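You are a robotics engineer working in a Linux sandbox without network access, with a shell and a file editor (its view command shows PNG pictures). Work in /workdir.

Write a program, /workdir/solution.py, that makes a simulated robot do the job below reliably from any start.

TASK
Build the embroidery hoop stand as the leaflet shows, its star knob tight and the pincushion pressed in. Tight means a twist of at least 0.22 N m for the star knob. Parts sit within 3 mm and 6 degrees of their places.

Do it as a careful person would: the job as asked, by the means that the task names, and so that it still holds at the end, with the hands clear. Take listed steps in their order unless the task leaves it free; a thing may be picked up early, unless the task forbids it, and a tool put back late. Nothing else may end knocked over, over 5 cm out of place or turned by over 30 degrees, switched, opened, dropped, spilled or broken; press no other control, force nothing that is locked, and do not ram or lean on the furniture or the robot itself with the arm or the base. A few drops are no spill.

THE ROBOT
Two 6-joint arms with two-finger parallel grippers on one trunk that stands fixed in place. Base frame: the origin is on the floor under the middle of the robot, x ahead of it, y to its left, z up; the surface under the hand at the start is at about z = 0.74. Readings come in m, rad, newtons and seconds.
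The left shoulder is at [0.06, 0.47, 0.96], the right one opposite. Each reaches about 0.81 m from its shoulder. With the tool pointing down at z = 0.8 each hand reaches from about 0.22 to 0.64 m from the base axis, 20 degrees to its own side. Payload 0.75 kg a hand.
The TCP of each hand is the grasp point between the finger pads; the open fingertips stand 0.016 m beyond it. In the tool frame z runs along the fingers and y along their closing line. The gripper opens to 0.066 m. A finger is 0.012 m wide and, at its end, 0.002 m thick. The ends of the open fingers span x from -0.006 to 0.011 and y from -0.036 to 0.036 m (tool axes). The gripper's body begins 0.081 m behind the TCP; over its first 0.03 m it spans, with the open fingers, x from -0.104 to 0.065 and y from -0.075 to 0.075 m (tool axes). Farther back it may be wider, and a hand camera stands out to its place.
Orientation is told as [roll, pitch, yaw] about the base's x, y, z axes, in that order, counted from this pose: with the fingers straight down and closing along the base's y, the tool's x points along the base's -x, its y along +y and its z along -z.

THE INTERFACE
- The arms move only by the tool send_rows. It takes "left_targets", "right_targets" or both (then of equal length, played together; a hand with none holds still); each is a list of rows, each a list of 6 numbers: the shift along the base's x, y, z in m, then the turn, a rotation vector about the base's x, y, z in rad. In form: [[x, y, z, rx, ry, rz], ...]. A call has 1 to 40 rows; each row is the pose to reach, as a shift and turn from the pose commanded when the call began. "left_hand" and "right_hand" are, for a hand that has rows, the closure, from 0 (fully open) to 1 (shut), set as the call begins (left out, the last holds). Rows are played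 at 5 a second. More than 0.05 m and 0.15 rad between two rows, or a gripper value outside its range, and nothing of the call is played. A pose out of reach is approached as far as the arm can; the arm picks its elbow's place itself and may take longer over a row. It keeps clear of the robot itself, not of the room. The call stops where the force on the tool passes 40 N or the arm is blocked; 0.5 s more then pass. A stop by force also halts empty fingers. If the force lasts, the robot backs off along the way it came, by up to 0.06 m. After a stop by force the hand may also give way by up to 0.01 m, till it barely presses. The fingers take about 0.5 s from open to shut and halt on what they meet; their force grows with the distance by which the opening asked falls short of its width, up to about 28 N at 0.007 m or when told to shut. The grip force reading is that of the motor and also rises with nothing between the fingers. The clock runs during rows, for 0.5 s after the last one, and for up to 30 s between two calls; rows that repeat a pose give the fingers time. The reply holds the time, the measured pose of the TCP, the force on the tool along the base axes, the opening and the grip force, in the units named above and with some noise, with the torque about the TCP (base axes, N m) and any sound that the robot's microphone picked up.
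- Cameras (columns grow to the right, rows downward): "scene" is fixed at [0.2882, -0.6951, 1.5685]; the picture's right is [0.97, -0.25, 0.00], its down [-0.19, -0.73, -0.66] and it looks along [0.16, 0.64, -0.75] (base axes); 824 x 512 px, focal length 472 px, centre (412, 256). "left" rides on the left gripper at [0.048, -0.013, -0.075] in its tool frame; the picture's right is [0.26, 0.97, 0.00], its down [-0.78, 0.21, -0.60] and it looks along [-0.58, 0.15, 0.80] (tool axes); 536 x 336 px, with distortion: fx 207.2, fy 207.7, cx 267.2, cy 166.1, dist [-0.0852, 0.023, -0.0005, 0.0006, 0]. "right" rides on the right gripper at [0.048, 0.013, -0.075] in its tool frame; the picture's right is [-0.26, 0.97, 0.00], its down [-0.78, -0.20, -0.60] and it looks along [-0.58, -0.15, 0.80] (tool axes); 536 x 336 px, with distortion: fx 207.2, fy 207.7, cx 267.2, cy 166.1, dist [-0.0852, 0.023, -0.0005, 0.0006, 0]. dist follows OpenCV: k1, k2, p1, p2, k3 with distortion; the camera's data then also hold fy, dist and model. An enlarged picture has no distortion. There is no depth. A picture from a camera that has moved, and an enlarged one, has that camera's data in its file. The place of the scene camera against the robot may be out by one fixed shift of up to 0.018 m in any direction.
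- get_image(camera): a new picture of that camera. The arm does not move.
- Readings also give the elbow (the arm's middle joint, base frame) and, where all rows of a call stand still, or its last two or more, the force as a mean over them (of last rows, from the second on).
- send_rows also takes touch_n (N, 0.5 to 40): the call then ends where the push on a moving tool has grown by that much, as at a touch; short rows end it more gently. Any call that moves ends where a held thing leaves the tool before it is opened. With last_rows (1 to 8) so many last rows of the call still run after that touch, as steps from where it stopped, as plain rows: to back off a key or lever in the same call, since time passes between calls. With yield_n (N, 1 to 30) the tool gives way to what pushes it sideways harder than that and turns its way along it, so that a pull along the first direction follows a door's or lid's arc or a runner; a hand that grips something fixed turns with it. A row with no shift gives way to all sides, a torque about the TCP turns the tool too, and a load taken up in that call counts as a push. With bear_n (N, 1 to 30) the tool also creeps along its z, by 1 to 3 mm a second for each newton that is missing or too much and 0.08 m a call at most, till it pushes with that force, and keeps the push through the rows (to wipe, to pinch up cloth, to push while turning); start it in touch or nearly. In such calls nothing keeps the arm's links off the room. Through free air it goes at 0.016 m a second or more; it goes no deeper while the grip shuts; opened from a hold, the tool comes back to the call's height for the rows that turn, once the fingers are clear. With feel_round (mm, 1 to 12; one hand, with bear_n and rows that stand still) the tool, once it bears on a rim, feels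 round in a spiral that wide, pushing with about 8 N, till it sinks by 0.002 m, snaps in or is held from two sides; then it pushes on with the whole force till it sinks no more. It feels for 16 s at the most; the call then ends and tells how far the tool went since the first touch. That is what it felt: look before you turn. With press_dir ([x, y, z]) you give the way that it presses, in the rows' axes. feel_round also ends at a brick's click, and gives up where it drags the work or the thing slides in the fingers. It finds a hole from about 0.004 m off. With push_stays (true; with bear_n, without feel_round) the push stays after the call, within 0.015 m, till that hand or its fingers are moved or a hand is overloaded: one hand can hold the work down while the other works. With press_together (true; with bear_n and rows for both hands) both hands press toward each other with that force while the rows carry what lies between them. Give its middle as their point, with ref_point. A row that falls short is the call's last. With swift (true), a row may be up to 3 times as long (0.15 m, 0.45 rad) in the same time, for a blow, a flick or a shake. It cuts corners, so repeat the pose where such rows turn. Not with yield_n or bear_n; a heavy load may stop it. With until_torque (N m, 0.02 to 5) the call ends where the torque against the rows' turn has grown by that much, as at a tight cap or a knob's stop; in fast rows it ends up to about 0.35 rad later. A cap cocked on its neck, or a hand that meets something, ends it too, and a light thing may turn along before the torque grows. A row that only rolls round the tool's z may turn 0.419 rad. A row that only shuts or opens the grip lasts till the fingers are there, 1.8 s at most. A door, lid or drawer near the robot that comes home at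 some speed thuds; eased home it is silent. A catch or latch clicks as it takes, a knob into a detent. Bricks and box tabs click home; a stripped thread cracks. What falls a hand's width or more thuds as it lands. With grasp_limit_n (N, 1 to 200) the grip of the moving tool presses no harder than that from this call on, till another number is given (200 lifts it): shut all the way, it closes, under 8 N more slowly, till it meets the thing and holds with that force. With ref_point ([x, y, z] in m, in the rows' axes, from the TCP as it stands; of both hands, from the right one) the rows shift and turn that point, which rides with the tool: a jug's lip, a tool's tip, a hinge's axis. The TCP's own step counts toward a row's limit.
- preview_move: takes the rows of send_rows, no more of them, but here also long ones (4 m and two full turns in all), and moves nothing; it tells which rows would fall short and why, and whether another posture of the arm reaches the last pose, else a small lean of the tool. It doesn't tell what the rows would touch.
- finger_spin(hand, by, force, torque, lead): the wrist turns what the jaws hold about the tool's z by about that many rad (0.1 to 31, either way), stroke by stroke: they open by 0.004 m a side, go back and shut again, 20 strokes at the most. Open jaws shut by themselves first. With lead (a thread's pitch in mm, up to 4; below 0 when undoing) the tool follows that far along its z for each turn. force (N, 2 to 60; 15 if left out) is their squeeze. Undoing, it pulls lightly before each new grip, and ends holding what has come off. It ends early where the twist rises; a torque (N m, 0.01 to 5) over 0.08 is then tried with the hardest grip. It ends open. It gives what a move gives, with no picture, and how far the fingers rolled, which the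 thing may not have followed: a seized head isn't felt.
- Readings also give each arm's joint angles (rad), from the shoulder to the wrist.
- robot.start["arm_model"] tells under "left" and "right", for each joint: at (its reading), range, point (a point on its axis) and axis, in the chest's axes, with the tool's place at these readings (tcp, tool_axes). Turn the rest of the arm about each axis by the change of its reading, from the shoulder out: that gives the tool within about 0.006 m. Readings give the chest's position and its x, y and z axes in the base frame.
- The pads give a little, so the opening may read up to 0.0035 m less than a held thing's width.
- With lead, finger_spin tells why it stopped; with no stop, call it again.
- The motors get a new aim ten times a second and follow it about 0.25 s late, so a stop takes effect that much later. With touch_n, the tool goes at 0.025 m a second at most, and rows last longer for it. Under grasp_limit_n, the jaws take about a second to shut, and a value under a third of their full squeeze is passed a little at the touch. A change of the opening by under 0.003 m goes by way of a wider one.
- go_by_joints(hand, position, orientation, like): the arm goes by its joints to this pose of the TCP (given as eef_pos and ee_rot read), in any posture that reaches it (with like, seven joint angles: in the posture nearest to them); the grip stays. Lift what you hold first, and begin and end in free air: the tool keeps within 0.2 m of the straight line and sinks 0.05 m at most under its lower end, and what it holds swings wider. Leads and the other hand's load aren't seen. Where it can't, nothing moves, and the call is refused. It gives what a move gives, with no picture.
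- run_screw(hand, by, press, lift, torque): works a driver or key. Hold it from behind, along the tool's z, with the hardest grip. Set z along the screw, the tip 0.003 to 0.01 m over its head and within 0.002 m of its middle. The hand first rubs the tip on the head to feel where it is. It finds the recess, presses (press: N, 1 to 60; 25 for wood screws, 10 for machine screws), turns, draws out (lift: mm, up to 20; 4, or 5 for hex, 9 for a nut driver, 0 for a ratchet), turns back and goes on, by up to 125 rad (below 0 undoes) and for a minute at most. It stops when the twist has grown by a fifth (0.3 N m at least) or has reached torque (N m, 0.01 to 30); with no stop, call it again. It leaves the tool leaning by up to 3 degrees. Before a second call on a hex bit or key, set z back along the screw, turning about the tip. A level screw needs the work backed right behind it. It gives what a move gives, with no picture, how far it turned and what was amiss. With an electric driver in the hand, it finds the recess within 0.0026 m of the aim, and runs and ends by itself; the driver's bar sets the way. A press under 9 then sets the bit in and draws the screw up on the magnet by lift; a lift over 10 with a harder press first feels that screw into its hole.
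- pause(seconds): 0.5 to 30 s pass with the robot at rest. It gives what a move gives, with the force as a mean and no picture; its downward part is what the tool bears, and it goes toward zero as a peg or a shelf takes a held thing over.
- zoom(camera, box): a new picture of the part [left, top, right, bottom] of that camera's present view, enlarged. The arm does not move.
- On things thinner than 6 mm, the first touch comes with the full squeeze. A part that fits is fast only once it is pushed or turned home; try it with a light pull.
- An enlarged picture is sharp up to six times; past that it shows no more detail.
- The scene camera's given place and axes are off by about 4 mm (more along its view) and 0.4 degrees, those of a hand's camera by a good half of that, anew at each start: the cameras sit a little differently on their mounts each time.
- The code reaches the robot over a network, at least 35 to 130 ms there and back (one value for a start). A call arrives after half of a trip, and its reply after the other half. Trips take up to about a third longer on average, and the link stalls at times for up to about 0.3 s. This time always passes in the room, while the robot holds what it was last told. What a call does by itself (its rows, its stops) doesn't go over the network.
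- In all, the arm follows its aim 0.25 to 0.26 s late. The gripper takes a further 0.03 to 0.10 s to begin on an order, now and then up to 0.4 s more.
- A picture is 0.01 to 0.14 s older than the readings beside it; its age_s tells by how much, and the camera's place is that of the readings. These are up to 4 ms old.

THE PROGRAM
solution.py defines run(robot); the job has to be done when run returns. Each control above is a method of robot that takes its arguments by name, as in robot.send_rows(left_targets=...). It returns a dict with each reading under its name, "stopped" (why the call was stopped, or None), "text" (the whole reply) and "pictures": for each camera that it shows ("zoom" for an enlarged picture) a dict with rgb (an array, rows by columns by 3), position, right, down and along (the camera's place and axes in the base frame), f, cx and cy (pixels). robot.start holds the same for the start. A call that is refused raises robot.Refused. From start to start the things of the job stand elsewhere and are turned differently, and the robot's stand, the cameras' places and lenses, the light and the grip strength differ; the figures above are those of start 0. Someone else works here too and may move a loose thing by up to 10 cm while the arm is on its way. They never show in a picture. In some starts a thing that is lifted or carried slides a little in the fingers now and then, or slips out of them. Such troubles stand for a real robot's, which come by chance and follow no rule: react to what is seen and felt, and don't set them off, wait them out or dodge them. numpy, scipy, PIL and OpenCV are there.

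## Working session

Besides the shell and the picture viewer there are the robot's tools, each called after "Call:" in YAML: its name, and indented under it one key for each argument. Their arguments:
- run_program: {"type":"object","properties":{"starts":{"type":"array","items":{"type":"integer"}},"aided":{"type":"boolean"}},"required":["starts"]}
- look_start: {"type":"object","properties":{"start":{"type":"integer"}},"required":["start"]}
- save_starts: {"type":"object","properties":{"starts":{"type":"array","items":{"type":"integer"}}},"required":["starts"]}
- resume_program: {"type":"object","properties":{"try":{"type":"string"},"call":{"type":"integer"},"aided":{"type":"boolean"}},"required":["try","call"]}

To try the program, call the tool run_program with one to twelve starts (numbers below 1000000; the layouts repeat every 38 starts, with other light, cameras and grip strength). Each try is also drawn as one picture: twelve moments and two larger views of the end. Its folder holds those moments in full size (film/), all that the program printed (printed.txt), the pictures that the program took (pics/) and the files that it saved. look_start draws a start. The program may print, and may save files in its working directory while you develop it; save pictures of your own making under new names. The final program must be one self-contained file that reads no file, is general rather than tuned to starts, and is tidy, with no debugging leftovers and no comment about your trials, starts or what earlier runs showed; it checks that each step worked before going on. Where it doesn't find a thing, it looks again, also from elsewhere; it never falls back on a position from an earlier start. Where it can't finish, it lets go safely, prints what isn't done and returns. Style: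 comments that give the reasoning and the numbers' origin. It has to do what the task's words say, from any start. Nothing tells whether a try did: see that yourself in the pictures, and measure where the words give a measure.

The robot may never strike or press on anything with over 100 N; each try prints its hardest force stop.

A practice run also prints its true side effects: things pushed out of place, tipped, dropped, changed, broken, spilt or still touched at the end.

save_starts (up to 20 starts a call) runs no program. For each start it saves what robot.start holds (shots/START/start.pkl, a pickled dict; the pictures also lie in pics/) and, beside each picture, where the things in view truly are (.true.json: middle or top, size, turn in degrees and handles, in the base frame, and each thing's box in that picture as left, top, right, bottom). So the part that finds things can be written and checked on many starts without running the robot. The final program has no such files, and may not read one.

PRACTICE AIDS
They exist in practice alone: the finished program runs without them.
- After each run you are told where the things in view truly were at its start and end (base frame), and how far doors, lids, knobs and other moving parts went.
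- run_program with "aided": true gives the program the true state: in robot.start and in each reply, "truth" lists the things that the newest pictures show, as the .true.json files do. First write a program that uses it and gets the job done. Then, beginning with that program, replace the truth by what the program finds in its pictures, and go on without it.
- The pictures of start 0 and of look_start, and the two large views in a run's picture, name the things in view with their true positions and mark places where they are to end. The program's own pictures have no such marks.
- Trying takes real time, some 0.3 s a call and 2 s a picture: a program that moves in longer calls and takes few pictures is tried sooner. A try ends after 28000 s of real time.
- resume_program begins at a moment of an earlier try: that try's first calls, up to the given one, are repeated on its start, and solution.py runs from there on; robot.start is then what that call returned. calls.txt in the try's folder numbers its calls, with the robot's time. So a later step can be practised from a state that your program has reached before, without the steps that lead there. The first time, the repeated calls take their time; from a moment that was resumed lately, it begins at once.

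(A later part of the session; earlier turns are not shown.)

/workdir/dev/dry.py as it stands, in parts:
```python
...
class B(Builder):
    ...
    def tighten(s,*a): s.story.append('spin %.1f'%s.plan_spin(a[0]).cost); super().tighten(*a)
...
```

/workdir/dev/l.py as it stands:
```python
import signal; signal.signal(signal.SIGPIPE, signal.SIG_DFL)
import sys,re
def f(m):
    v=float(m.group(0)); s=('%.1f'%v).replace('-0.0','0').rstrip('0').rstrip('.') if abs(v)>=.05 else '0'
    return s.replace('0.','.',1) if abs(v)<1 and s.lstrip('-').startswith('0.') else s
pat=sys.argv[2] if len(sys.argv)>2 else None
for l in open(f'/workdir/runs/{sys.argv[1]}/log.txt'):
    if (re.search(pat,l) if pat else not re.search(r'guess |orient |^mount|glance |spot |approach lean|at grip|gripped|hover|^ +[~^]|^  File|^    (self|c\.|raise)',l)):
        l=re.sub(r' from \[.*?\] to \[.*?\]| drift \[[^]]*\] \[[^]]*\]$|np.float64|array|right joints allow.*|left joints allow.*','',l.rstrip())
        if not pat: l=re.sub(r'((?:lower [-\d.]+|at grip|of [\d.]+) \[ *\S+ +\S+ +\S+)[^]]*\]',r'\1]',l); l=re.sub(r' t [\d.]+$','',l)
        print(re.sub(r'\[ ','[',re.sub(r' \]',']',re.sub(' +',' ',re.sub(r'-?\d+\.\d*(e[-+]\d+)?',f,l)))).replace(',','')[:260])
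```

```bash
cd /workdir; cat > dev/o.sh <<'E'
#!/bin/sh
# overview of a run: o.sh 024 [starts]
r=$1; shift; ss="$@"; [ -z "$ss" ] && ss=$(ls /workdir/runs | grep "^${r}_" | sed 's/.*start//')
for s in $ss; do echo -n "#### $s "; python /workdir/dev/l.py ${r}_start$s '==|TROUBLE|STOCK|GAVE|FAILED|BUILT|VERDICT|DROP' | awk '/== tighten/{if(!t)print "== tighten..."; t=1; next} {t=0; print}' | sed -E 's/^v[0-9]+//; s/== (carry )?//; s/ call [0-9]+//; s/ cost//; s/ gates/ G/; s/ tilt / /; s/left/L/; s/right/R/; s/ t ([0-9]+)\.?[0-9]*/ @\1/; /VERDICT/{/BAD/!s/(VERDICT [0-9]+).*/\1 ok/}' | cut -c1-260 | tr '\n' ';'; echo; done
E
sh dev/o.sh 024
```

```text
#### 10 STOCK base .6 [-1 0 2] 0/0; inner hoop .8 [1 4 -2] tilt 0/0; dark arm .7 [0 4 -3] tilt 0/0; knob .6 [-1 1 0] tilt 50/51; column .5 [-69 -270 2] tilt 75/0;pincushion 3.6 R 45 G @332;drag 1.1 L 30 @378;spool 1.9 R 40 G @416;press 20 .6 R 20 @465;column .5 R 20 G @493;dark arm 1.3 L 0 G @543;pale arm 2.9 L 0 G @587;washer 1 L 10 G @629;knob 2.7 R 45 G @669;tighten...;leg 1.8 R 40 G @1033;leg .9 R 20 G @1080;leg .5 R 20 G @1135;leg .1 R 0 G @1186;inner hoop .4 L 0 G @1233;outer hoop .7 R 0 G @1278;BUILT;VERDICT 13 ok;
#### 14 STOCK pale arm .8 [0 1 0] 45/41;washer 1.1 R 0 @303;dark arm 3.6 L 0 @336;column 1.9 R 20 @364;drag 4.1 L 50 @399;spool .2 R 10 G @428;pincushion 1.3 R 30 G @478;press 20 .1 L 0 @524;column 1.1 R 30 G @557;dark arm .4 L 0 G @619;TROUBLE the dark arm is not where it was @624;dark arm .4 L 0 G @707;pale arm inf L 80 G @755;shove pale arm L [17 -24.3 -7.8] @755;pale arm inf L 80 G @812;shove pale arm L [10 -15 0] @812;pale arm 1.1 L 20 G @857;washer 1 L 10 G @913;knob .7 L 20 G @961;tighten...;leg 2.5 R 45 G @1317;leg 1.6 R 30 G @1366;leg 1 R 30 G @1406;leg .5 R 20 G @1438;inner hoop .1 L 0 G @1486;outer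 hoop 1.3 R 20 G @1529;TROUBLE the outer hoop is not seen where it should be @1579;BUILT;VERDICT 13 colum .9; dark .3 yaw -2 0; pale .3 yaw -3 tilt 0; washe .3; spool 1; inner 891.4 yaw -27 tilt 0 BAD; outer 871 yaw 102 tilt 129 BAD; leg 3.3; leg 1.5; leg 2.1; leg 3.4 BAD; knob .3; pincu .6;
#### 15 STOCK pincushion .9 [0 -3 1] 0/0;pale arm 3.1 L 0 @73;drag .5 L 20 @129;spool .2 R 10 G @156;pincushion .1 R 0 G @204;press 20 .1 R 0 @247;column .9 R 20 G @275;dark arm .4 L 0 G @338;pale arm .7 L 10 G @388;washer 4.9 R 45 G @446;knob .3 L 10 G @489;tighten...;leg 1.8 R 40 G @858;leg 1.8 R 40 G @917;leg .5 R 20 G @968;leg .3 R 10 G @1005;inner hoop .2 L 0 G @1060;TROUBLE the inner hoop jams @1158;inner hoop 3 L 0 @1165;inner hoop .2 L 0 G @1178;outer hoop 5.3 R 0 @1208;outer hoop 1 R 20 G @1243;TROUBLE the outer hoop has slipped out of the fingers @1267;outer hoop 1.1 R 20 G @1341;BUILT;VERDICT 13 colum 1; dark .1 yaw -3 0; pale .9 yaw -3 tilt 0; washe .9; spool 0; inner 1.1 yaw -3 tilt 0; outer .8; leg 3.2; leg 3.4; leg 4.1 BAD; leg 3.3; knob 1.3; pincu .3;
#### 16 STOCK column .4 [-428 -388 7] 83/0;knob 2.5 R 30 @361;TROUBLE the knob has slipped out of the fingers @395;washer 2.4 L 0 @493;TROUBLE the washer has slipped out of the fingers @518;washer 2.4 L 0 @569;drag 1.1 L 30 @602;spool 0 R 0 G @634;pincushion .1 R 0 G @689;press 20 .1 R 0 @737;column 8.3 R 40 G @764;TROUBLE the L arm stopped: stopped in row 4 (R hand): the arm was blocked; the commanded pose is now the measured one @785;column 1.9 R 40 @794;TROUBLE the L arm does not get there @797;column 1.9 R 40 @802;TROUBLE the L arm does not get there @804;TROUBLE the R arm does not get there @809;column 1.9 R 40 @813;TROUBLE the L arm does not get there @815;TROUBLE the R arm does not get there @820;TROUBLE the R arm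 does not get there @823;TROUBLE the R arm does not get there @827;TROUBLE the R arm does not get there @831;TROUBLE the R arm does not get there @834;TROUBLE the R arm does not get there @838;TROUBLE the R arm does not get there @841;TROUBLE the R arm does not get there @845;TROUBLE the R arm does not get there @849;TROUBLE the R arm does not get there @852;TROUBLE the R arm does not get there @856;TROUBLE the R arm does not get there @859;TROUBLE the R arm does not get there @863;TROUBLE the R arm does not get there @867;TROUBLE the R arm does not get there @870;TROUBLE the R arm does not get there @874;TROUBLE the R arm does not get there @877;TROUBLE the R arm does not get there @881;TROUBLE the R arm does not get there @884;GAVE UP Lost("the step 'column' keeps failing") ['column'];column 1.9 R 40 @889;
#### 4 STOCK dark arm .8 [0 0 0] 2/0;drag 1.4 R 30 @66;spool 0 R 0 G @120;pincushion .3 R 0 G @164;press 20 .1 R 0 @210;column .2 R 10 G @241;dark arm 4.7 L 50 G @293;pale arm 1.5 R 30 G @352;washer 1 R 10 G @401;knob .3 R 10 G @439;tighten...;leg .5 R 20 G @793;leg .5 R 20 G @833;leg 0 R 0 G @877;leg 0 R 0 G @914;inner hoop 2 L 40 G @958;TROUBLE the inner hoop has slipped out of the fingers @975;inner hoop 2 L 40 G @1050;outer hoop .6 R 0 G @1090;BUILT;VERDICT 13 ok;
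#### 7 STOCK;dark arm 5.2 L 20 @137;TROUBLE the dark arm has slipped out of the fingers @158;turn over dark arm L 0 @242;drag .5 L 20 @294;spool .2 R 10 G @329;TROUBLE the spool is not seen where it should be @345;spool .2 R 10 G @385;TROUBLE the spool is not seen where it should be @403;spool .2 R 10 G @443;TROUBLE the spool is not seen where it should be @461;spool .2 R 10 G @501;TROUBLE the spool is not seen where it should be @519;spool .2 R 10 G @559;TROUBLE the spool is not seen where it should be @577;spool .2 R 10 G @617;TROUBLE the spool is not seen where it should be @635;spool .2 R 10 G @675;TROUBLE the spool is not seen where it should be @692;spool .2 R 10 G @732;TROUBLE the spool is not seen where it should be @750;spool .2 R 10 G @790;TROUBLE the spool is not seen where it should be @808;spool .2 R 10 G @848;TROUBLE the spool is not seen where it should be @866;GAVE UP Lost("the step 'spool' keeps failing") ['spool'];dark arm .4 R 0 @911;
#### 8 STOCK;spool 4.5 R 20 @72;spool 0 L 0 G @130;pincushion .7 L 20 G @175;press 20 .1 L 0 @226;column 1.8 R 40 G @251;dark arm .4 L 0 G @322;pale arm .7 L 10 G @373;washer 1.9 L 30 G @423;knob 1.9 R 40 G @475;tighten...;leg 2 L 40 G @833;leg 2.5 R 45 G @890;leg 1 R 30 G @942;leg .7 R 20 G @986;inner hoop .2 L 0 G @1033;outer hoop 1.7 R 30 G @1077;BUILT;VERDICT 13 ok;
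#### 9 STOCK spool .7 [-2 -3 0] 0/0; leg .8 [-2 -2 0] tilt 0/0; washer .8 [-3 -3 0] tilt 0/0;pincushion .6 L 20 G @136;drag 1.6 R 30 @191;TROUBLE the fingers do not get round the base @211;drag 1.8 R 40 @243;spool 0 R 0 G @275;press 20 .1 R 0 @325;column .2 R 10 G @361;dark arm 2.3 L 40 G @410;pale arm 1.6 L 30 G @467;TROUBLE the pale arm does not go on @577;pale arm 1.5 L 30 @585;pale arm 1.8 L 30 G @596;washer 1 R 10 G @647;knob .9 R 20 G @696;tighten...;leg .5 R 20 G @1046;leg .5 R 20 G @1080;leg 0 R 0 G @1117;leg 0 R 0 G @1155;inner hoop 1.2 L 30 G @1198;outer hoop .6 R 0 G @1240;TROUBLE the fingers do not get round the outer hoop @1258;outer hoop .6 R 0 G @1309;BUILT;VERDICT 13 colum .9; dark .1 yaw -2 0; pale .1 yaw -3 tilt 0; washe .9; spool .8; inner 1.1 yaw -2 tilt 0; outer 1.6; leg 3.7 BAD; leg 2.8; leg 1.8; leg 2.9; knob .1; pincu 1.1;
```

```bash
cd /workdir; python dev/l.py 024_start16 . | awk '/== carry column/{f=1} f' | head -16 | cut -c1-220; grep "== carry column" runs/024_start16/log.txt | head -2 | cut -c1-130; ls runs/024_start16/film; echo; python dev/l.py 024_start14 . | awk '/== carry inner/{f=1} f' | grep -v "orient\|guess" | cut -c1-200 | head -50
```

```text
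== carry column cost 8.3 right tilt 40 gates call 355 t 764
v29 glance column [72.5 125.7 72.5 125.7] drift [0 .1 .1 0 .1 0] moved [.1 -.4 0 0 0 1.9]
 approach lean .4 after 0
 at grip [-1.2 -.7 1.9 .1 -.1 .3] open 66
 gripped 40.4 of 41.6 [-1 -.6 2 .3 -.2 .2] t 778
 spot 1.6 [.1 .2 .1]
 TOLD left hand out of reach approached as far as the arm can: row 4 (row 4: the arm would meet the other arm; short by 0 m and 0 rad) | 
TROUBLE the left arm stopped: stopped in row 4 (right hand): the arm was blocked; the commanded pose is now the measured one t 785.5
 TOLD 
 TOLD 
== carry column cost 1.9 right tilt 40 call 370 t 794.5
 TOLD left hand out of reach approached as far as the arm can: row 3 (row 3: the arm would meet the other arm; short by 0 m and 0 rad) | 
TROUBLE the left arm does not get there t 797.6
 TOLD right hand out of reach approached as far as the arm can: row 2 (row 2: the arm would meet the other arm; short by 0 m and 0 rad) | 
== carry column cost 1.9 right tilt 40 call 376 t 802.2
 TOLD left hand out of reach approached as far as the arm can: row 1 (row 1: the arm would meet the other arm; short by 0 m and 0 rad) | 
== carry column cost 8.3 right tilt 40 from [ 0.63 -0.03  0.74] to [0.4  0.04 0.76] gates call 355 t 764.0
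== carry column cost 1.9 right tilt 40 from [0.4  0.04 0.89] to [ 0.35 -0.01  0.76]  call 370 t 794.5
00_0s.png
01_29s.png
02_66s.png
03_122s.png
04_159s.png
05_208s.png
06_286s.png
07_361s.png
08_447s.png
09_563s.png
10_738s.png
11_906s.png

== carry inner hoop cost .1 left tilt 0 gates call 762 t 1486.2
v90 glance inner hoop [78.8 232.3 78.8 232.3] drift [.1 -.1 .1 0 .1 0] moved [-.2 .2 0 0 0 .1]
 approach lean .2 after 0
 at grip [1.2 0 2.3 .2 -.2 -.1] open 29
 approach lean .3 after 0
 at grip [1.1 .2 1.4 .2 0 .2] open 29
 gripped 6 of 7 [1.6 .1 1.5 .2 -.2 .1] t 1506.8
 spot 1.6 [0 -.2 .1]
v91 watch WIDE off [-3.6 -1.2 20.2 -.1 .7 -.7] sup [.7 .7 .7 .8] slid .3
 hover [-1.2 .8 12] F [-1 1.6 -2] w 6 t 1521.4
v92 watch off [-1.1 .9 11.7 .3 .4 .2] sup [.7 .8 .8 .8] slid .3
 approach lean .3 after 0
 peck 10 [-.8 1 2.2] F [1.4 -.7 -1.1] w 6 t 1525
v93 watch off [-.4 .9 1.9 .9 .8 -.2] sup [.7 .8 .7 .7] slid .1
v94 watch WIDE off [-.2 0 -.2 0 -.1 .1] sup [.7 .7 .7 .7] slid .1
== carry outer hoop cost 1.3 right tilt 20 gates call 785 t 1529
v95 glance outer hoop [82.5 140.1 82.5 140.1] drift [.3 .3 -.2 -.1 .2 0] moved [-.6 -.7 0 0 -.1 0]
 approach lean .2 after 0
 at grip [.2 -.2 2.2 0 -.3 .2] open 29
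 approach lean .1 after 0
 at grip [-.4 -.3 -.8 -.1 0 -.1] open 29
 gripped 5.1 of 6.2 [-.3 -.2 -.7 -.1 0 -.1] t 1546.8
 spot 2 [.1 .2 .1]
v96 watch WIDE off [-1.3 0 30.1 -.3 .2 -.9] sup [.7 .7 .7 .7] slid .8
 hover [0 -.5 16.7] F [4.3 5.3 -.3] w 5.1 t 1566
v97 watch off [-1.1 -.6 16.1 -.3 .3 -.1] sup [.7 .7 .7 .7] slid .4
 approach lean .3 after 0
 peck 14 [.2 -1.1 6.5] F [.4 .4 -1] w 5.1 t 1569.6
v98 watch off [-.9 -.7 6 -.6 .1 0] sup [.7 .7 .7 .7] slid .3
v99 watch WIDE off [4 -3.2 16.9 1.3 1.3 -1.3] sup [.6 .7 .5 .6] slid .3 LOW inner hoop 21/335
v100 watch WIDE off [3.5 -2.2 16.2 2.5 2.1 -1.3] sup [.5 .7 .5 .6] slid .2 LOW inner hoop 20/324
 spot 2 [.1 .2 .1]
v101 watch WIDE off [0 -2.1 16.4 27.3 -1.3 -2.7] sup [.4 .2 .4 .5] slid .3 LOW inner hoop 12/460
TROUBLE the outer hoop is not seen where it should be t 1579
 look_for base [.4 .1 .8] .2 5 (([401.2 87.4  786.7]) (.4) (.4))
 look_for base [.4 .1 .8] .3 5 (([401.1 87 786.2]) (.5) (.2))
v103 TOLD 
 look_for base [.4 .1 .8] .2 5 (([401 87.3 786.6]) (.4) (.3))
v104BUILT
VERDICT 13 colum .9; dark .3 yaw -2 tilt 0; pale .3 yaw -3 tilt 0; washe .3; spool 1; inner 891.4 yaw -27 tilt 0 BAD; outer 871 yaw 102 tilt 129 BAD; leg 3.3; leg 1.5; leg 2.1; leg 3.4 BAD; knob .3; p
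END 1726.1 calls 872 pics 294 cpu 179 00:42:46 mem 582
```

```bash
cd /workdir; wc -l src/*.py; cat src/k_job.py
```

```text
    95 src/a_geom.py
   202 src/b_shape.py
   112 src/c_parts.py
   265 src/d_vision.py
   338 src/e_hand.py
   159 src/f_cell.py
   175 src/g_evidence.py
   302 src/h_find.py
   289 src/i_plan.py
   370 src/j_work.py
   256 src/k_job.py
  2563 total
# ---------------------------------------------------------------- the job

LEGS = ["first leg", "second leg", "third leg", "fourth leg"]
STEPS = ["spool", "pincushion", "pincushion pressed", "column", "dark arm", "pale arm", "washer", "knob",
         "knob tight", *LEGS, "inner hoop", "outer hoop"]  # in the leaflet's order
PATIENCE = 24  # moves and recoveries for one step; clearing the way for the base can take a dozen
PRESS = 20  # N; the pincushion's peg takes about 12
BEARING = 8  # N on the knob, so that its thread catches and the base's feet grip the table
PITCH = 1.25 * MM / (2 * np.pi)  # per rad, of the stud's M8 thread
TIGHT = 0.29  # N m: the 0.22 asked for, and three times the noise in the mean of two readings


class LegTops(Seat):
    """The inner hoop's seat, which goes by how the four legs stand."""

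    def __init__(self, base, legs):
        super().__init__(base, 0, [10])
        self.legs = legs

    @property
    def T(self):
        tops = np.array([carry(leg.T, EZ * 92 * MM) for leg in self.legs])
        spokes = (tops - tops.mean(0)) @ [1, 1j, 0]
        return upright(tops.mean(0) - EZ * 10 * MM, np.angle((spokes ** 4).sum()) / 4)


class Builder(Handler):
    """The steps of the leaflet."""

    def __init__(self, robot):
        super().__init__(robot)
        self.done = {}  # the part of each step that has been seen to be done
        self.attempts = collections.Counter()
        self.base = self.berth = None
        self.twists = []  # what the wrist has read after each bit of turning the knob

    @property
    def undone(self):
        return [step for step in STEPS if step not in self.done]

    def the(self, name):
        return self.all(name)[0]

    def seat(self, name):
        base, inner = self.base, self.the("inner hoop")
        return {
            "spool": Seat(base, (*PIN, 24), [30]),
            "pincushion": Seat(base, (*SOCKET, 14.7), [9.3], slack=5),
            "column": Seat(base, (*POST, 24), [67, 49]),
            "dark arm": Seat(base, (*POST, 60), [31, 13]),
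            "pale arm": Seat(self.the("dark arm"), 0, [24, 14, 7], np.pi / 2),
            "washer": Seat(base, (*POST, 74), [17.2]),
            "knob": Seat(base, (*POST, 87.8), [4]),  # where its thread meets the stud's
            "knob tight": Seat(base, (*POST, 80)),
            "inner hoop": LegTops(base, self.all("leg")),
            # Its clamp goes to the base's long side by the pincushion.
            "outer hoop": Seat(inner, (0, 0, 3), [14], yaw_of(base.T) - yaw_of(inner.T), short=9),
        }[name]

    def next_leg(self):
        """The free hole farthest from the hand that brings the legs, so that none stands in its way, and a leg for it."""
        placed = [self.done[step] for step in LEGS if step in self.done]
        legs = [leg for leg in self.all("leg") if leg not in placed]
        holes = [Seat(self.the(arm), (x, 0, 3), [TENONS["leg"]])
                 for arm in ("dark arm", "pale arm") for x in (LEG_CIRCLE, -LEG_CIRCLE)]
        holes = [hole for hole in holes if all(length(self.offset(leg, hole)[:3]) > 20 * MM for leg in placed)]
        board = self.holes[0][0]
        shoulder = min((hand.shoulder for hand in self.hands), key=lambda at: length(at - board.centre))
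        hole = max(holes, key=lambda hole: length(hole.T[:3, 3] - shoulder))
        begun = [leg for leg in legs if leg.parent not in (None, board)]
        return min(begun or legs, key=lambda leg: self.plan(leg, hole).cost), hole

    def fit(self, step):
        """One move of a part towards its seat; the step is done if it is then seen to sit there."""
        part, seat = self.next_leg() if step in LEGS else (self.the(step), self.seat(step))
        self.attempts[step] += 1
        if not self.seated(part, seat):
            self.carry_out(part, self.plan(part, seat, REGRIP_COST * self.attempts[step]))
        if self.seated(part, seat):
            if part.name != "leg":  # only the legs can lean
                level = upright(seat.T[:3, 3], yaw_of(part.T))
                part.attach(seat.parent, shifted(level, (part.centre - carry(level, part.shape.centre)) * [1, 1, 0]))
            part.attach(seat.parent)
            self.done[step] = part

    def seated(self, part, seat):
        """Pins, posts and rims centre a part to a millimetre once it is down, so height and turn are what count."""
        home = nearest_alike(part, seat.T, part.T)
        shift, turned = part.centre - carry(home, part.shape.centre), twist_between(home, part.T)[3:]
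        return (part.parent not in self.hands and length(shift[:2]) < 4.5 * MM and -10 * MM < shift[2] < seat.slack
                and length(turned[:2]) * part.shape.high[0] < 2.5 * MM and abs(turned[2]) < 4.5 * DEG)

    def press_in(self, cushion):
        """Press the pincushion down, then pull by 7 mm: if it is fast, the base comes along."""
        move, seat = self.plan_hold(cushion), self.seat("pincushion")
        hand, force = move.hand, min(PRESS + 7 * self.attempts["pincushion pressed"], 34)  # the arm stops at 40 N
        #D log('== press', force, move.cost, hand.name, 'tilt %.0f' % (tilt_of(move.grip.hold @ pose(DOWN)) / DEG), 'call', self.robot.calls, 't', self.robot.t)
        self.pinch(cushion, move)
        home, resting = hand.T, hand.q
        self.spot(hand, self.joint_points(cushion, seat, 0))
        hand.push(force)
        self.attempts["pincushion pressed"] += 1
        cushion.attach(hand, hand.T @ inverse(home) @ cushion.T)
        try:
            hand.line(shifted(home, 7 * MM * EZ), 3 * MM)
            #D log('     pulled', (hand.T - home)[:3, 3] / MM, hand.reply[hand.name + '_wrist_force'])
            gap = self.watch(cushion, seat, wide=True, play=spread(1.5, 1, 0.7, 2))[2]
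        finally:
            #D log('     base', tilt_of(self.base.T) / DEG, (self.base.T[2, 3] - TABLE_Z) / MM)
            cushion.attach(self.base, seat.T)
            self.settle(self.base)
            hand.drive([hand.q, resting])
        self.let_go(hand, cushion)
        if gap < 2 * MM:
            self.done["pincushion pressed"] = cushion

    def stroke(self, hand):
        """Turn the knob as far as the wrist goes, and tell whether it came tight on the way.

        The twist builds up over the last 1.5 rad, and soon after that the fingers ride
        off the lobes. So read it bit by bit, and more often once it rises.
        """
        start, turned, step = hand.q, 0, 0.15
        while turned < STROKE - start[5] - 0.01:
            step = min(step, STROKE - start[5] - turned)
            hand.twist(start + turned * ROLL, step, BEARING)
            turned += step
            if hand.width < SPINNING.width - 8 * MM:
                raise Trouble("the fingers have slid off the knob")
            self.twists.append(hand.torque())
            # Most of the way the knob turns freely, so the median is the wrist's own friction.
            excess = np.array(self.twists[-2:]) - np.median(self.twists)
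            #D log('     twist q6 %.0f' % (hand.q[5] / MM), 'tq %.0f' % (hand.torque() * 100), 'F', hand.reply[hand.name + '_wrist_force'], (hand.T - self.the('knob').T)[:3, 3] / MM, 'w %.1f' % (hand.width / MM), 't', self.robot.t)
            if excess.mean() > TIGHT:
                print(f"The knob withstands {excess.mean():.2f} N m.")
                return True
            step = 0.15 if excess[-1] > 0.06 else 0.55
        return False

    def tighten(self, knob):
        """One stroke on the knob, of the eight that its thread takes. It is tight if the washer is what stops it."""
        move, seat = self.plan_spin(knob), self.seat("knob tight")
        hand = move.hand
        #D log('== tighten', move.cost, hand.name, 'height %.1f' % (self.offset(knob, seat)[2] / MM), 'call', self.robot.calls, 't', self.robot.t)
        if move.cost == np.inf:
            self.berth = None
            return
        if self.arms_apart(hand, move.pick) < 0.08:  # the camera swings round with the wrist
            self.retire(self.other(hand))
        self.pinch(knob, move)
        gripped, wound = hand.T, hand.q[5]
        tight = self.stroke(hand)
        hand.drive([hand.q])
        turned = hand.q[5] - wound
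        knob.attach(self.base, knob.T @ upright(-min(PITCH * turned, self.offset(knob, seat)[2]) * EZ, -turned))
        self.base.local = shifted(self.base.T, (hand.T - gripped)[:3, 3] * [1, 1, 0])  # it creeps with the fingers
        self.let_go(hand, knob)
        if tight:
            self.spot(hand, self.joint_points(knob, seat, 0))
            if self.check(hand, knob, seat, lying(3, 4))[2] < seat.slack:
                self.done["knob tight"] = knob
            knob.attach(self.base, upright((*seat.T[:2, 3], knob.T[2, 3]), yaw_of(knob.T)))

    def drag(self, goal):
        """Slide the base to the goal, by its post or by the highest part on that."""
        base = self.base
        handle = next((self.done[step] for step in ("pale arm", "dark arm", "column") if step in self.done), base)
        move = self.plan_hold(handle, goal @ inverse(base.T))
        hand = move.hand
        #D log('== drag', move.cost, hand.name, 'tilt %.0f' % (tilt_of(move.grip.hold @ pose(DOWN)) / DEG), 'call', self.robot.calls, 't', self.robot.t)
        if move.cost == np.inf:  # then build on where it stands, as far as that goes
            self.berth = base.points
            return
        self.pinch(handle, move)
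        held, lag = inverse(hand.T) @ base.T, np.zeros(3)
        self.subject = base
        for _ in range(4):  # its friction holds the soft arm back by a centimetre
            hand.line(shifted(goal @ inverse(held), lag), 6 * MM)
            base.local = hand.T @ held
            self.settle(base)
            short = (goal - base.T)[:3, 3]
            #D log('   dragged', twist_between(goal, base.T) / spread(1, 1), hand.reply[hand.name + '_wrist_force'])
            if length(short) < 4 * MM:
                break
            lag += 0.7 * short
        self.berth = carry(goal, base.shape.points)
        self.let_go(hand, base)
        self.glance(hand, handle)

    def fetch_base(self):
        """One move towards having the base within reach: take a part out of its way, or drag it there."""
        path, crowded = self.plan_slide(self.base, "knob tight" in self.undone)
        if length(path[-1].points - self.base.points).max() < 4 * MM:
            self.berth = self.base.points
            return
        for part in [hand.held for hand in self.hands if hand.held] + crowded:
            # The leaflet shows these two in one picture, so they may go on at once.
            if part.name in ("spool", "pincushion") and self.plan(part, self.seat(part.name), np.inf).cost < 6:
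                return self.fit(part.name)
            move = self.plan_aside(part, path)
            if move.cost < np.inf or overturned(part) or self.hemmed_in(part):
                return self.carry_out(part, move)
        self.drag(path[-1].T)

    def advance(self, step):
        if self.berth is None or length(self.base.points - self.berth).max() > 15 * MM:
            self.fetch_base()
        elif step == "pincushion pressed":
            self.press_in(self.the("pincushion"))
        elif step == "knob tight":
            self.tighten(self.the("knob"))
        else:
            self.fit(step)

    def build(self):
        """Work at the first step that is not done; one whose part has come off the stand is not done any more."""
        self.base = self.subject = self.the("base")
        moves, trouble = collections.Counter(), None
        while self.undone:
            step = self.undone[0]
            moves[step] += 1
            if moves[step] > PATIENCE:
                raise Lost(f"the step '{step}' keeps failing")
            try:
                if trouble:
                    self.recover(trouble)
                else:
                    self.advance(step)
                trouble = None
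            except Trouble as error:
                #D log('TROUBLE', error, 't', self.robot.t)
                trouble = trouble or error
            self.done = {step: part for step, part in self.done.items() if self.base in part.chain()}

    def stand_down(self):
        """Put down what is still held, and take the hands away."""
        for hand in self.hands:
            with contextlib.suppress(Trouble, Lost, self.robot.Refused):
                if hand.held and hand.holds():
                    self.carry_out(hand.held, self.plan_aside(hand.held, ()))
            with contextlib.suppress(Trouble, self.robot.Refused):
                hand.held = None
                hand.set_jaws(hand.width + 14 * MM)
                self.retire(hand)


def run(robot):
    builder = Builder(robot)
    try:
        builder.take_stock()
        builder.build()
        print("The stand is built.")
    except (Trouble, Lost, robot.Refused) as error:
        print(f"Giving up, as {error}. Not done: {', '.join(builder.undone)}.")
    finally:
        builder.stand_down()
```

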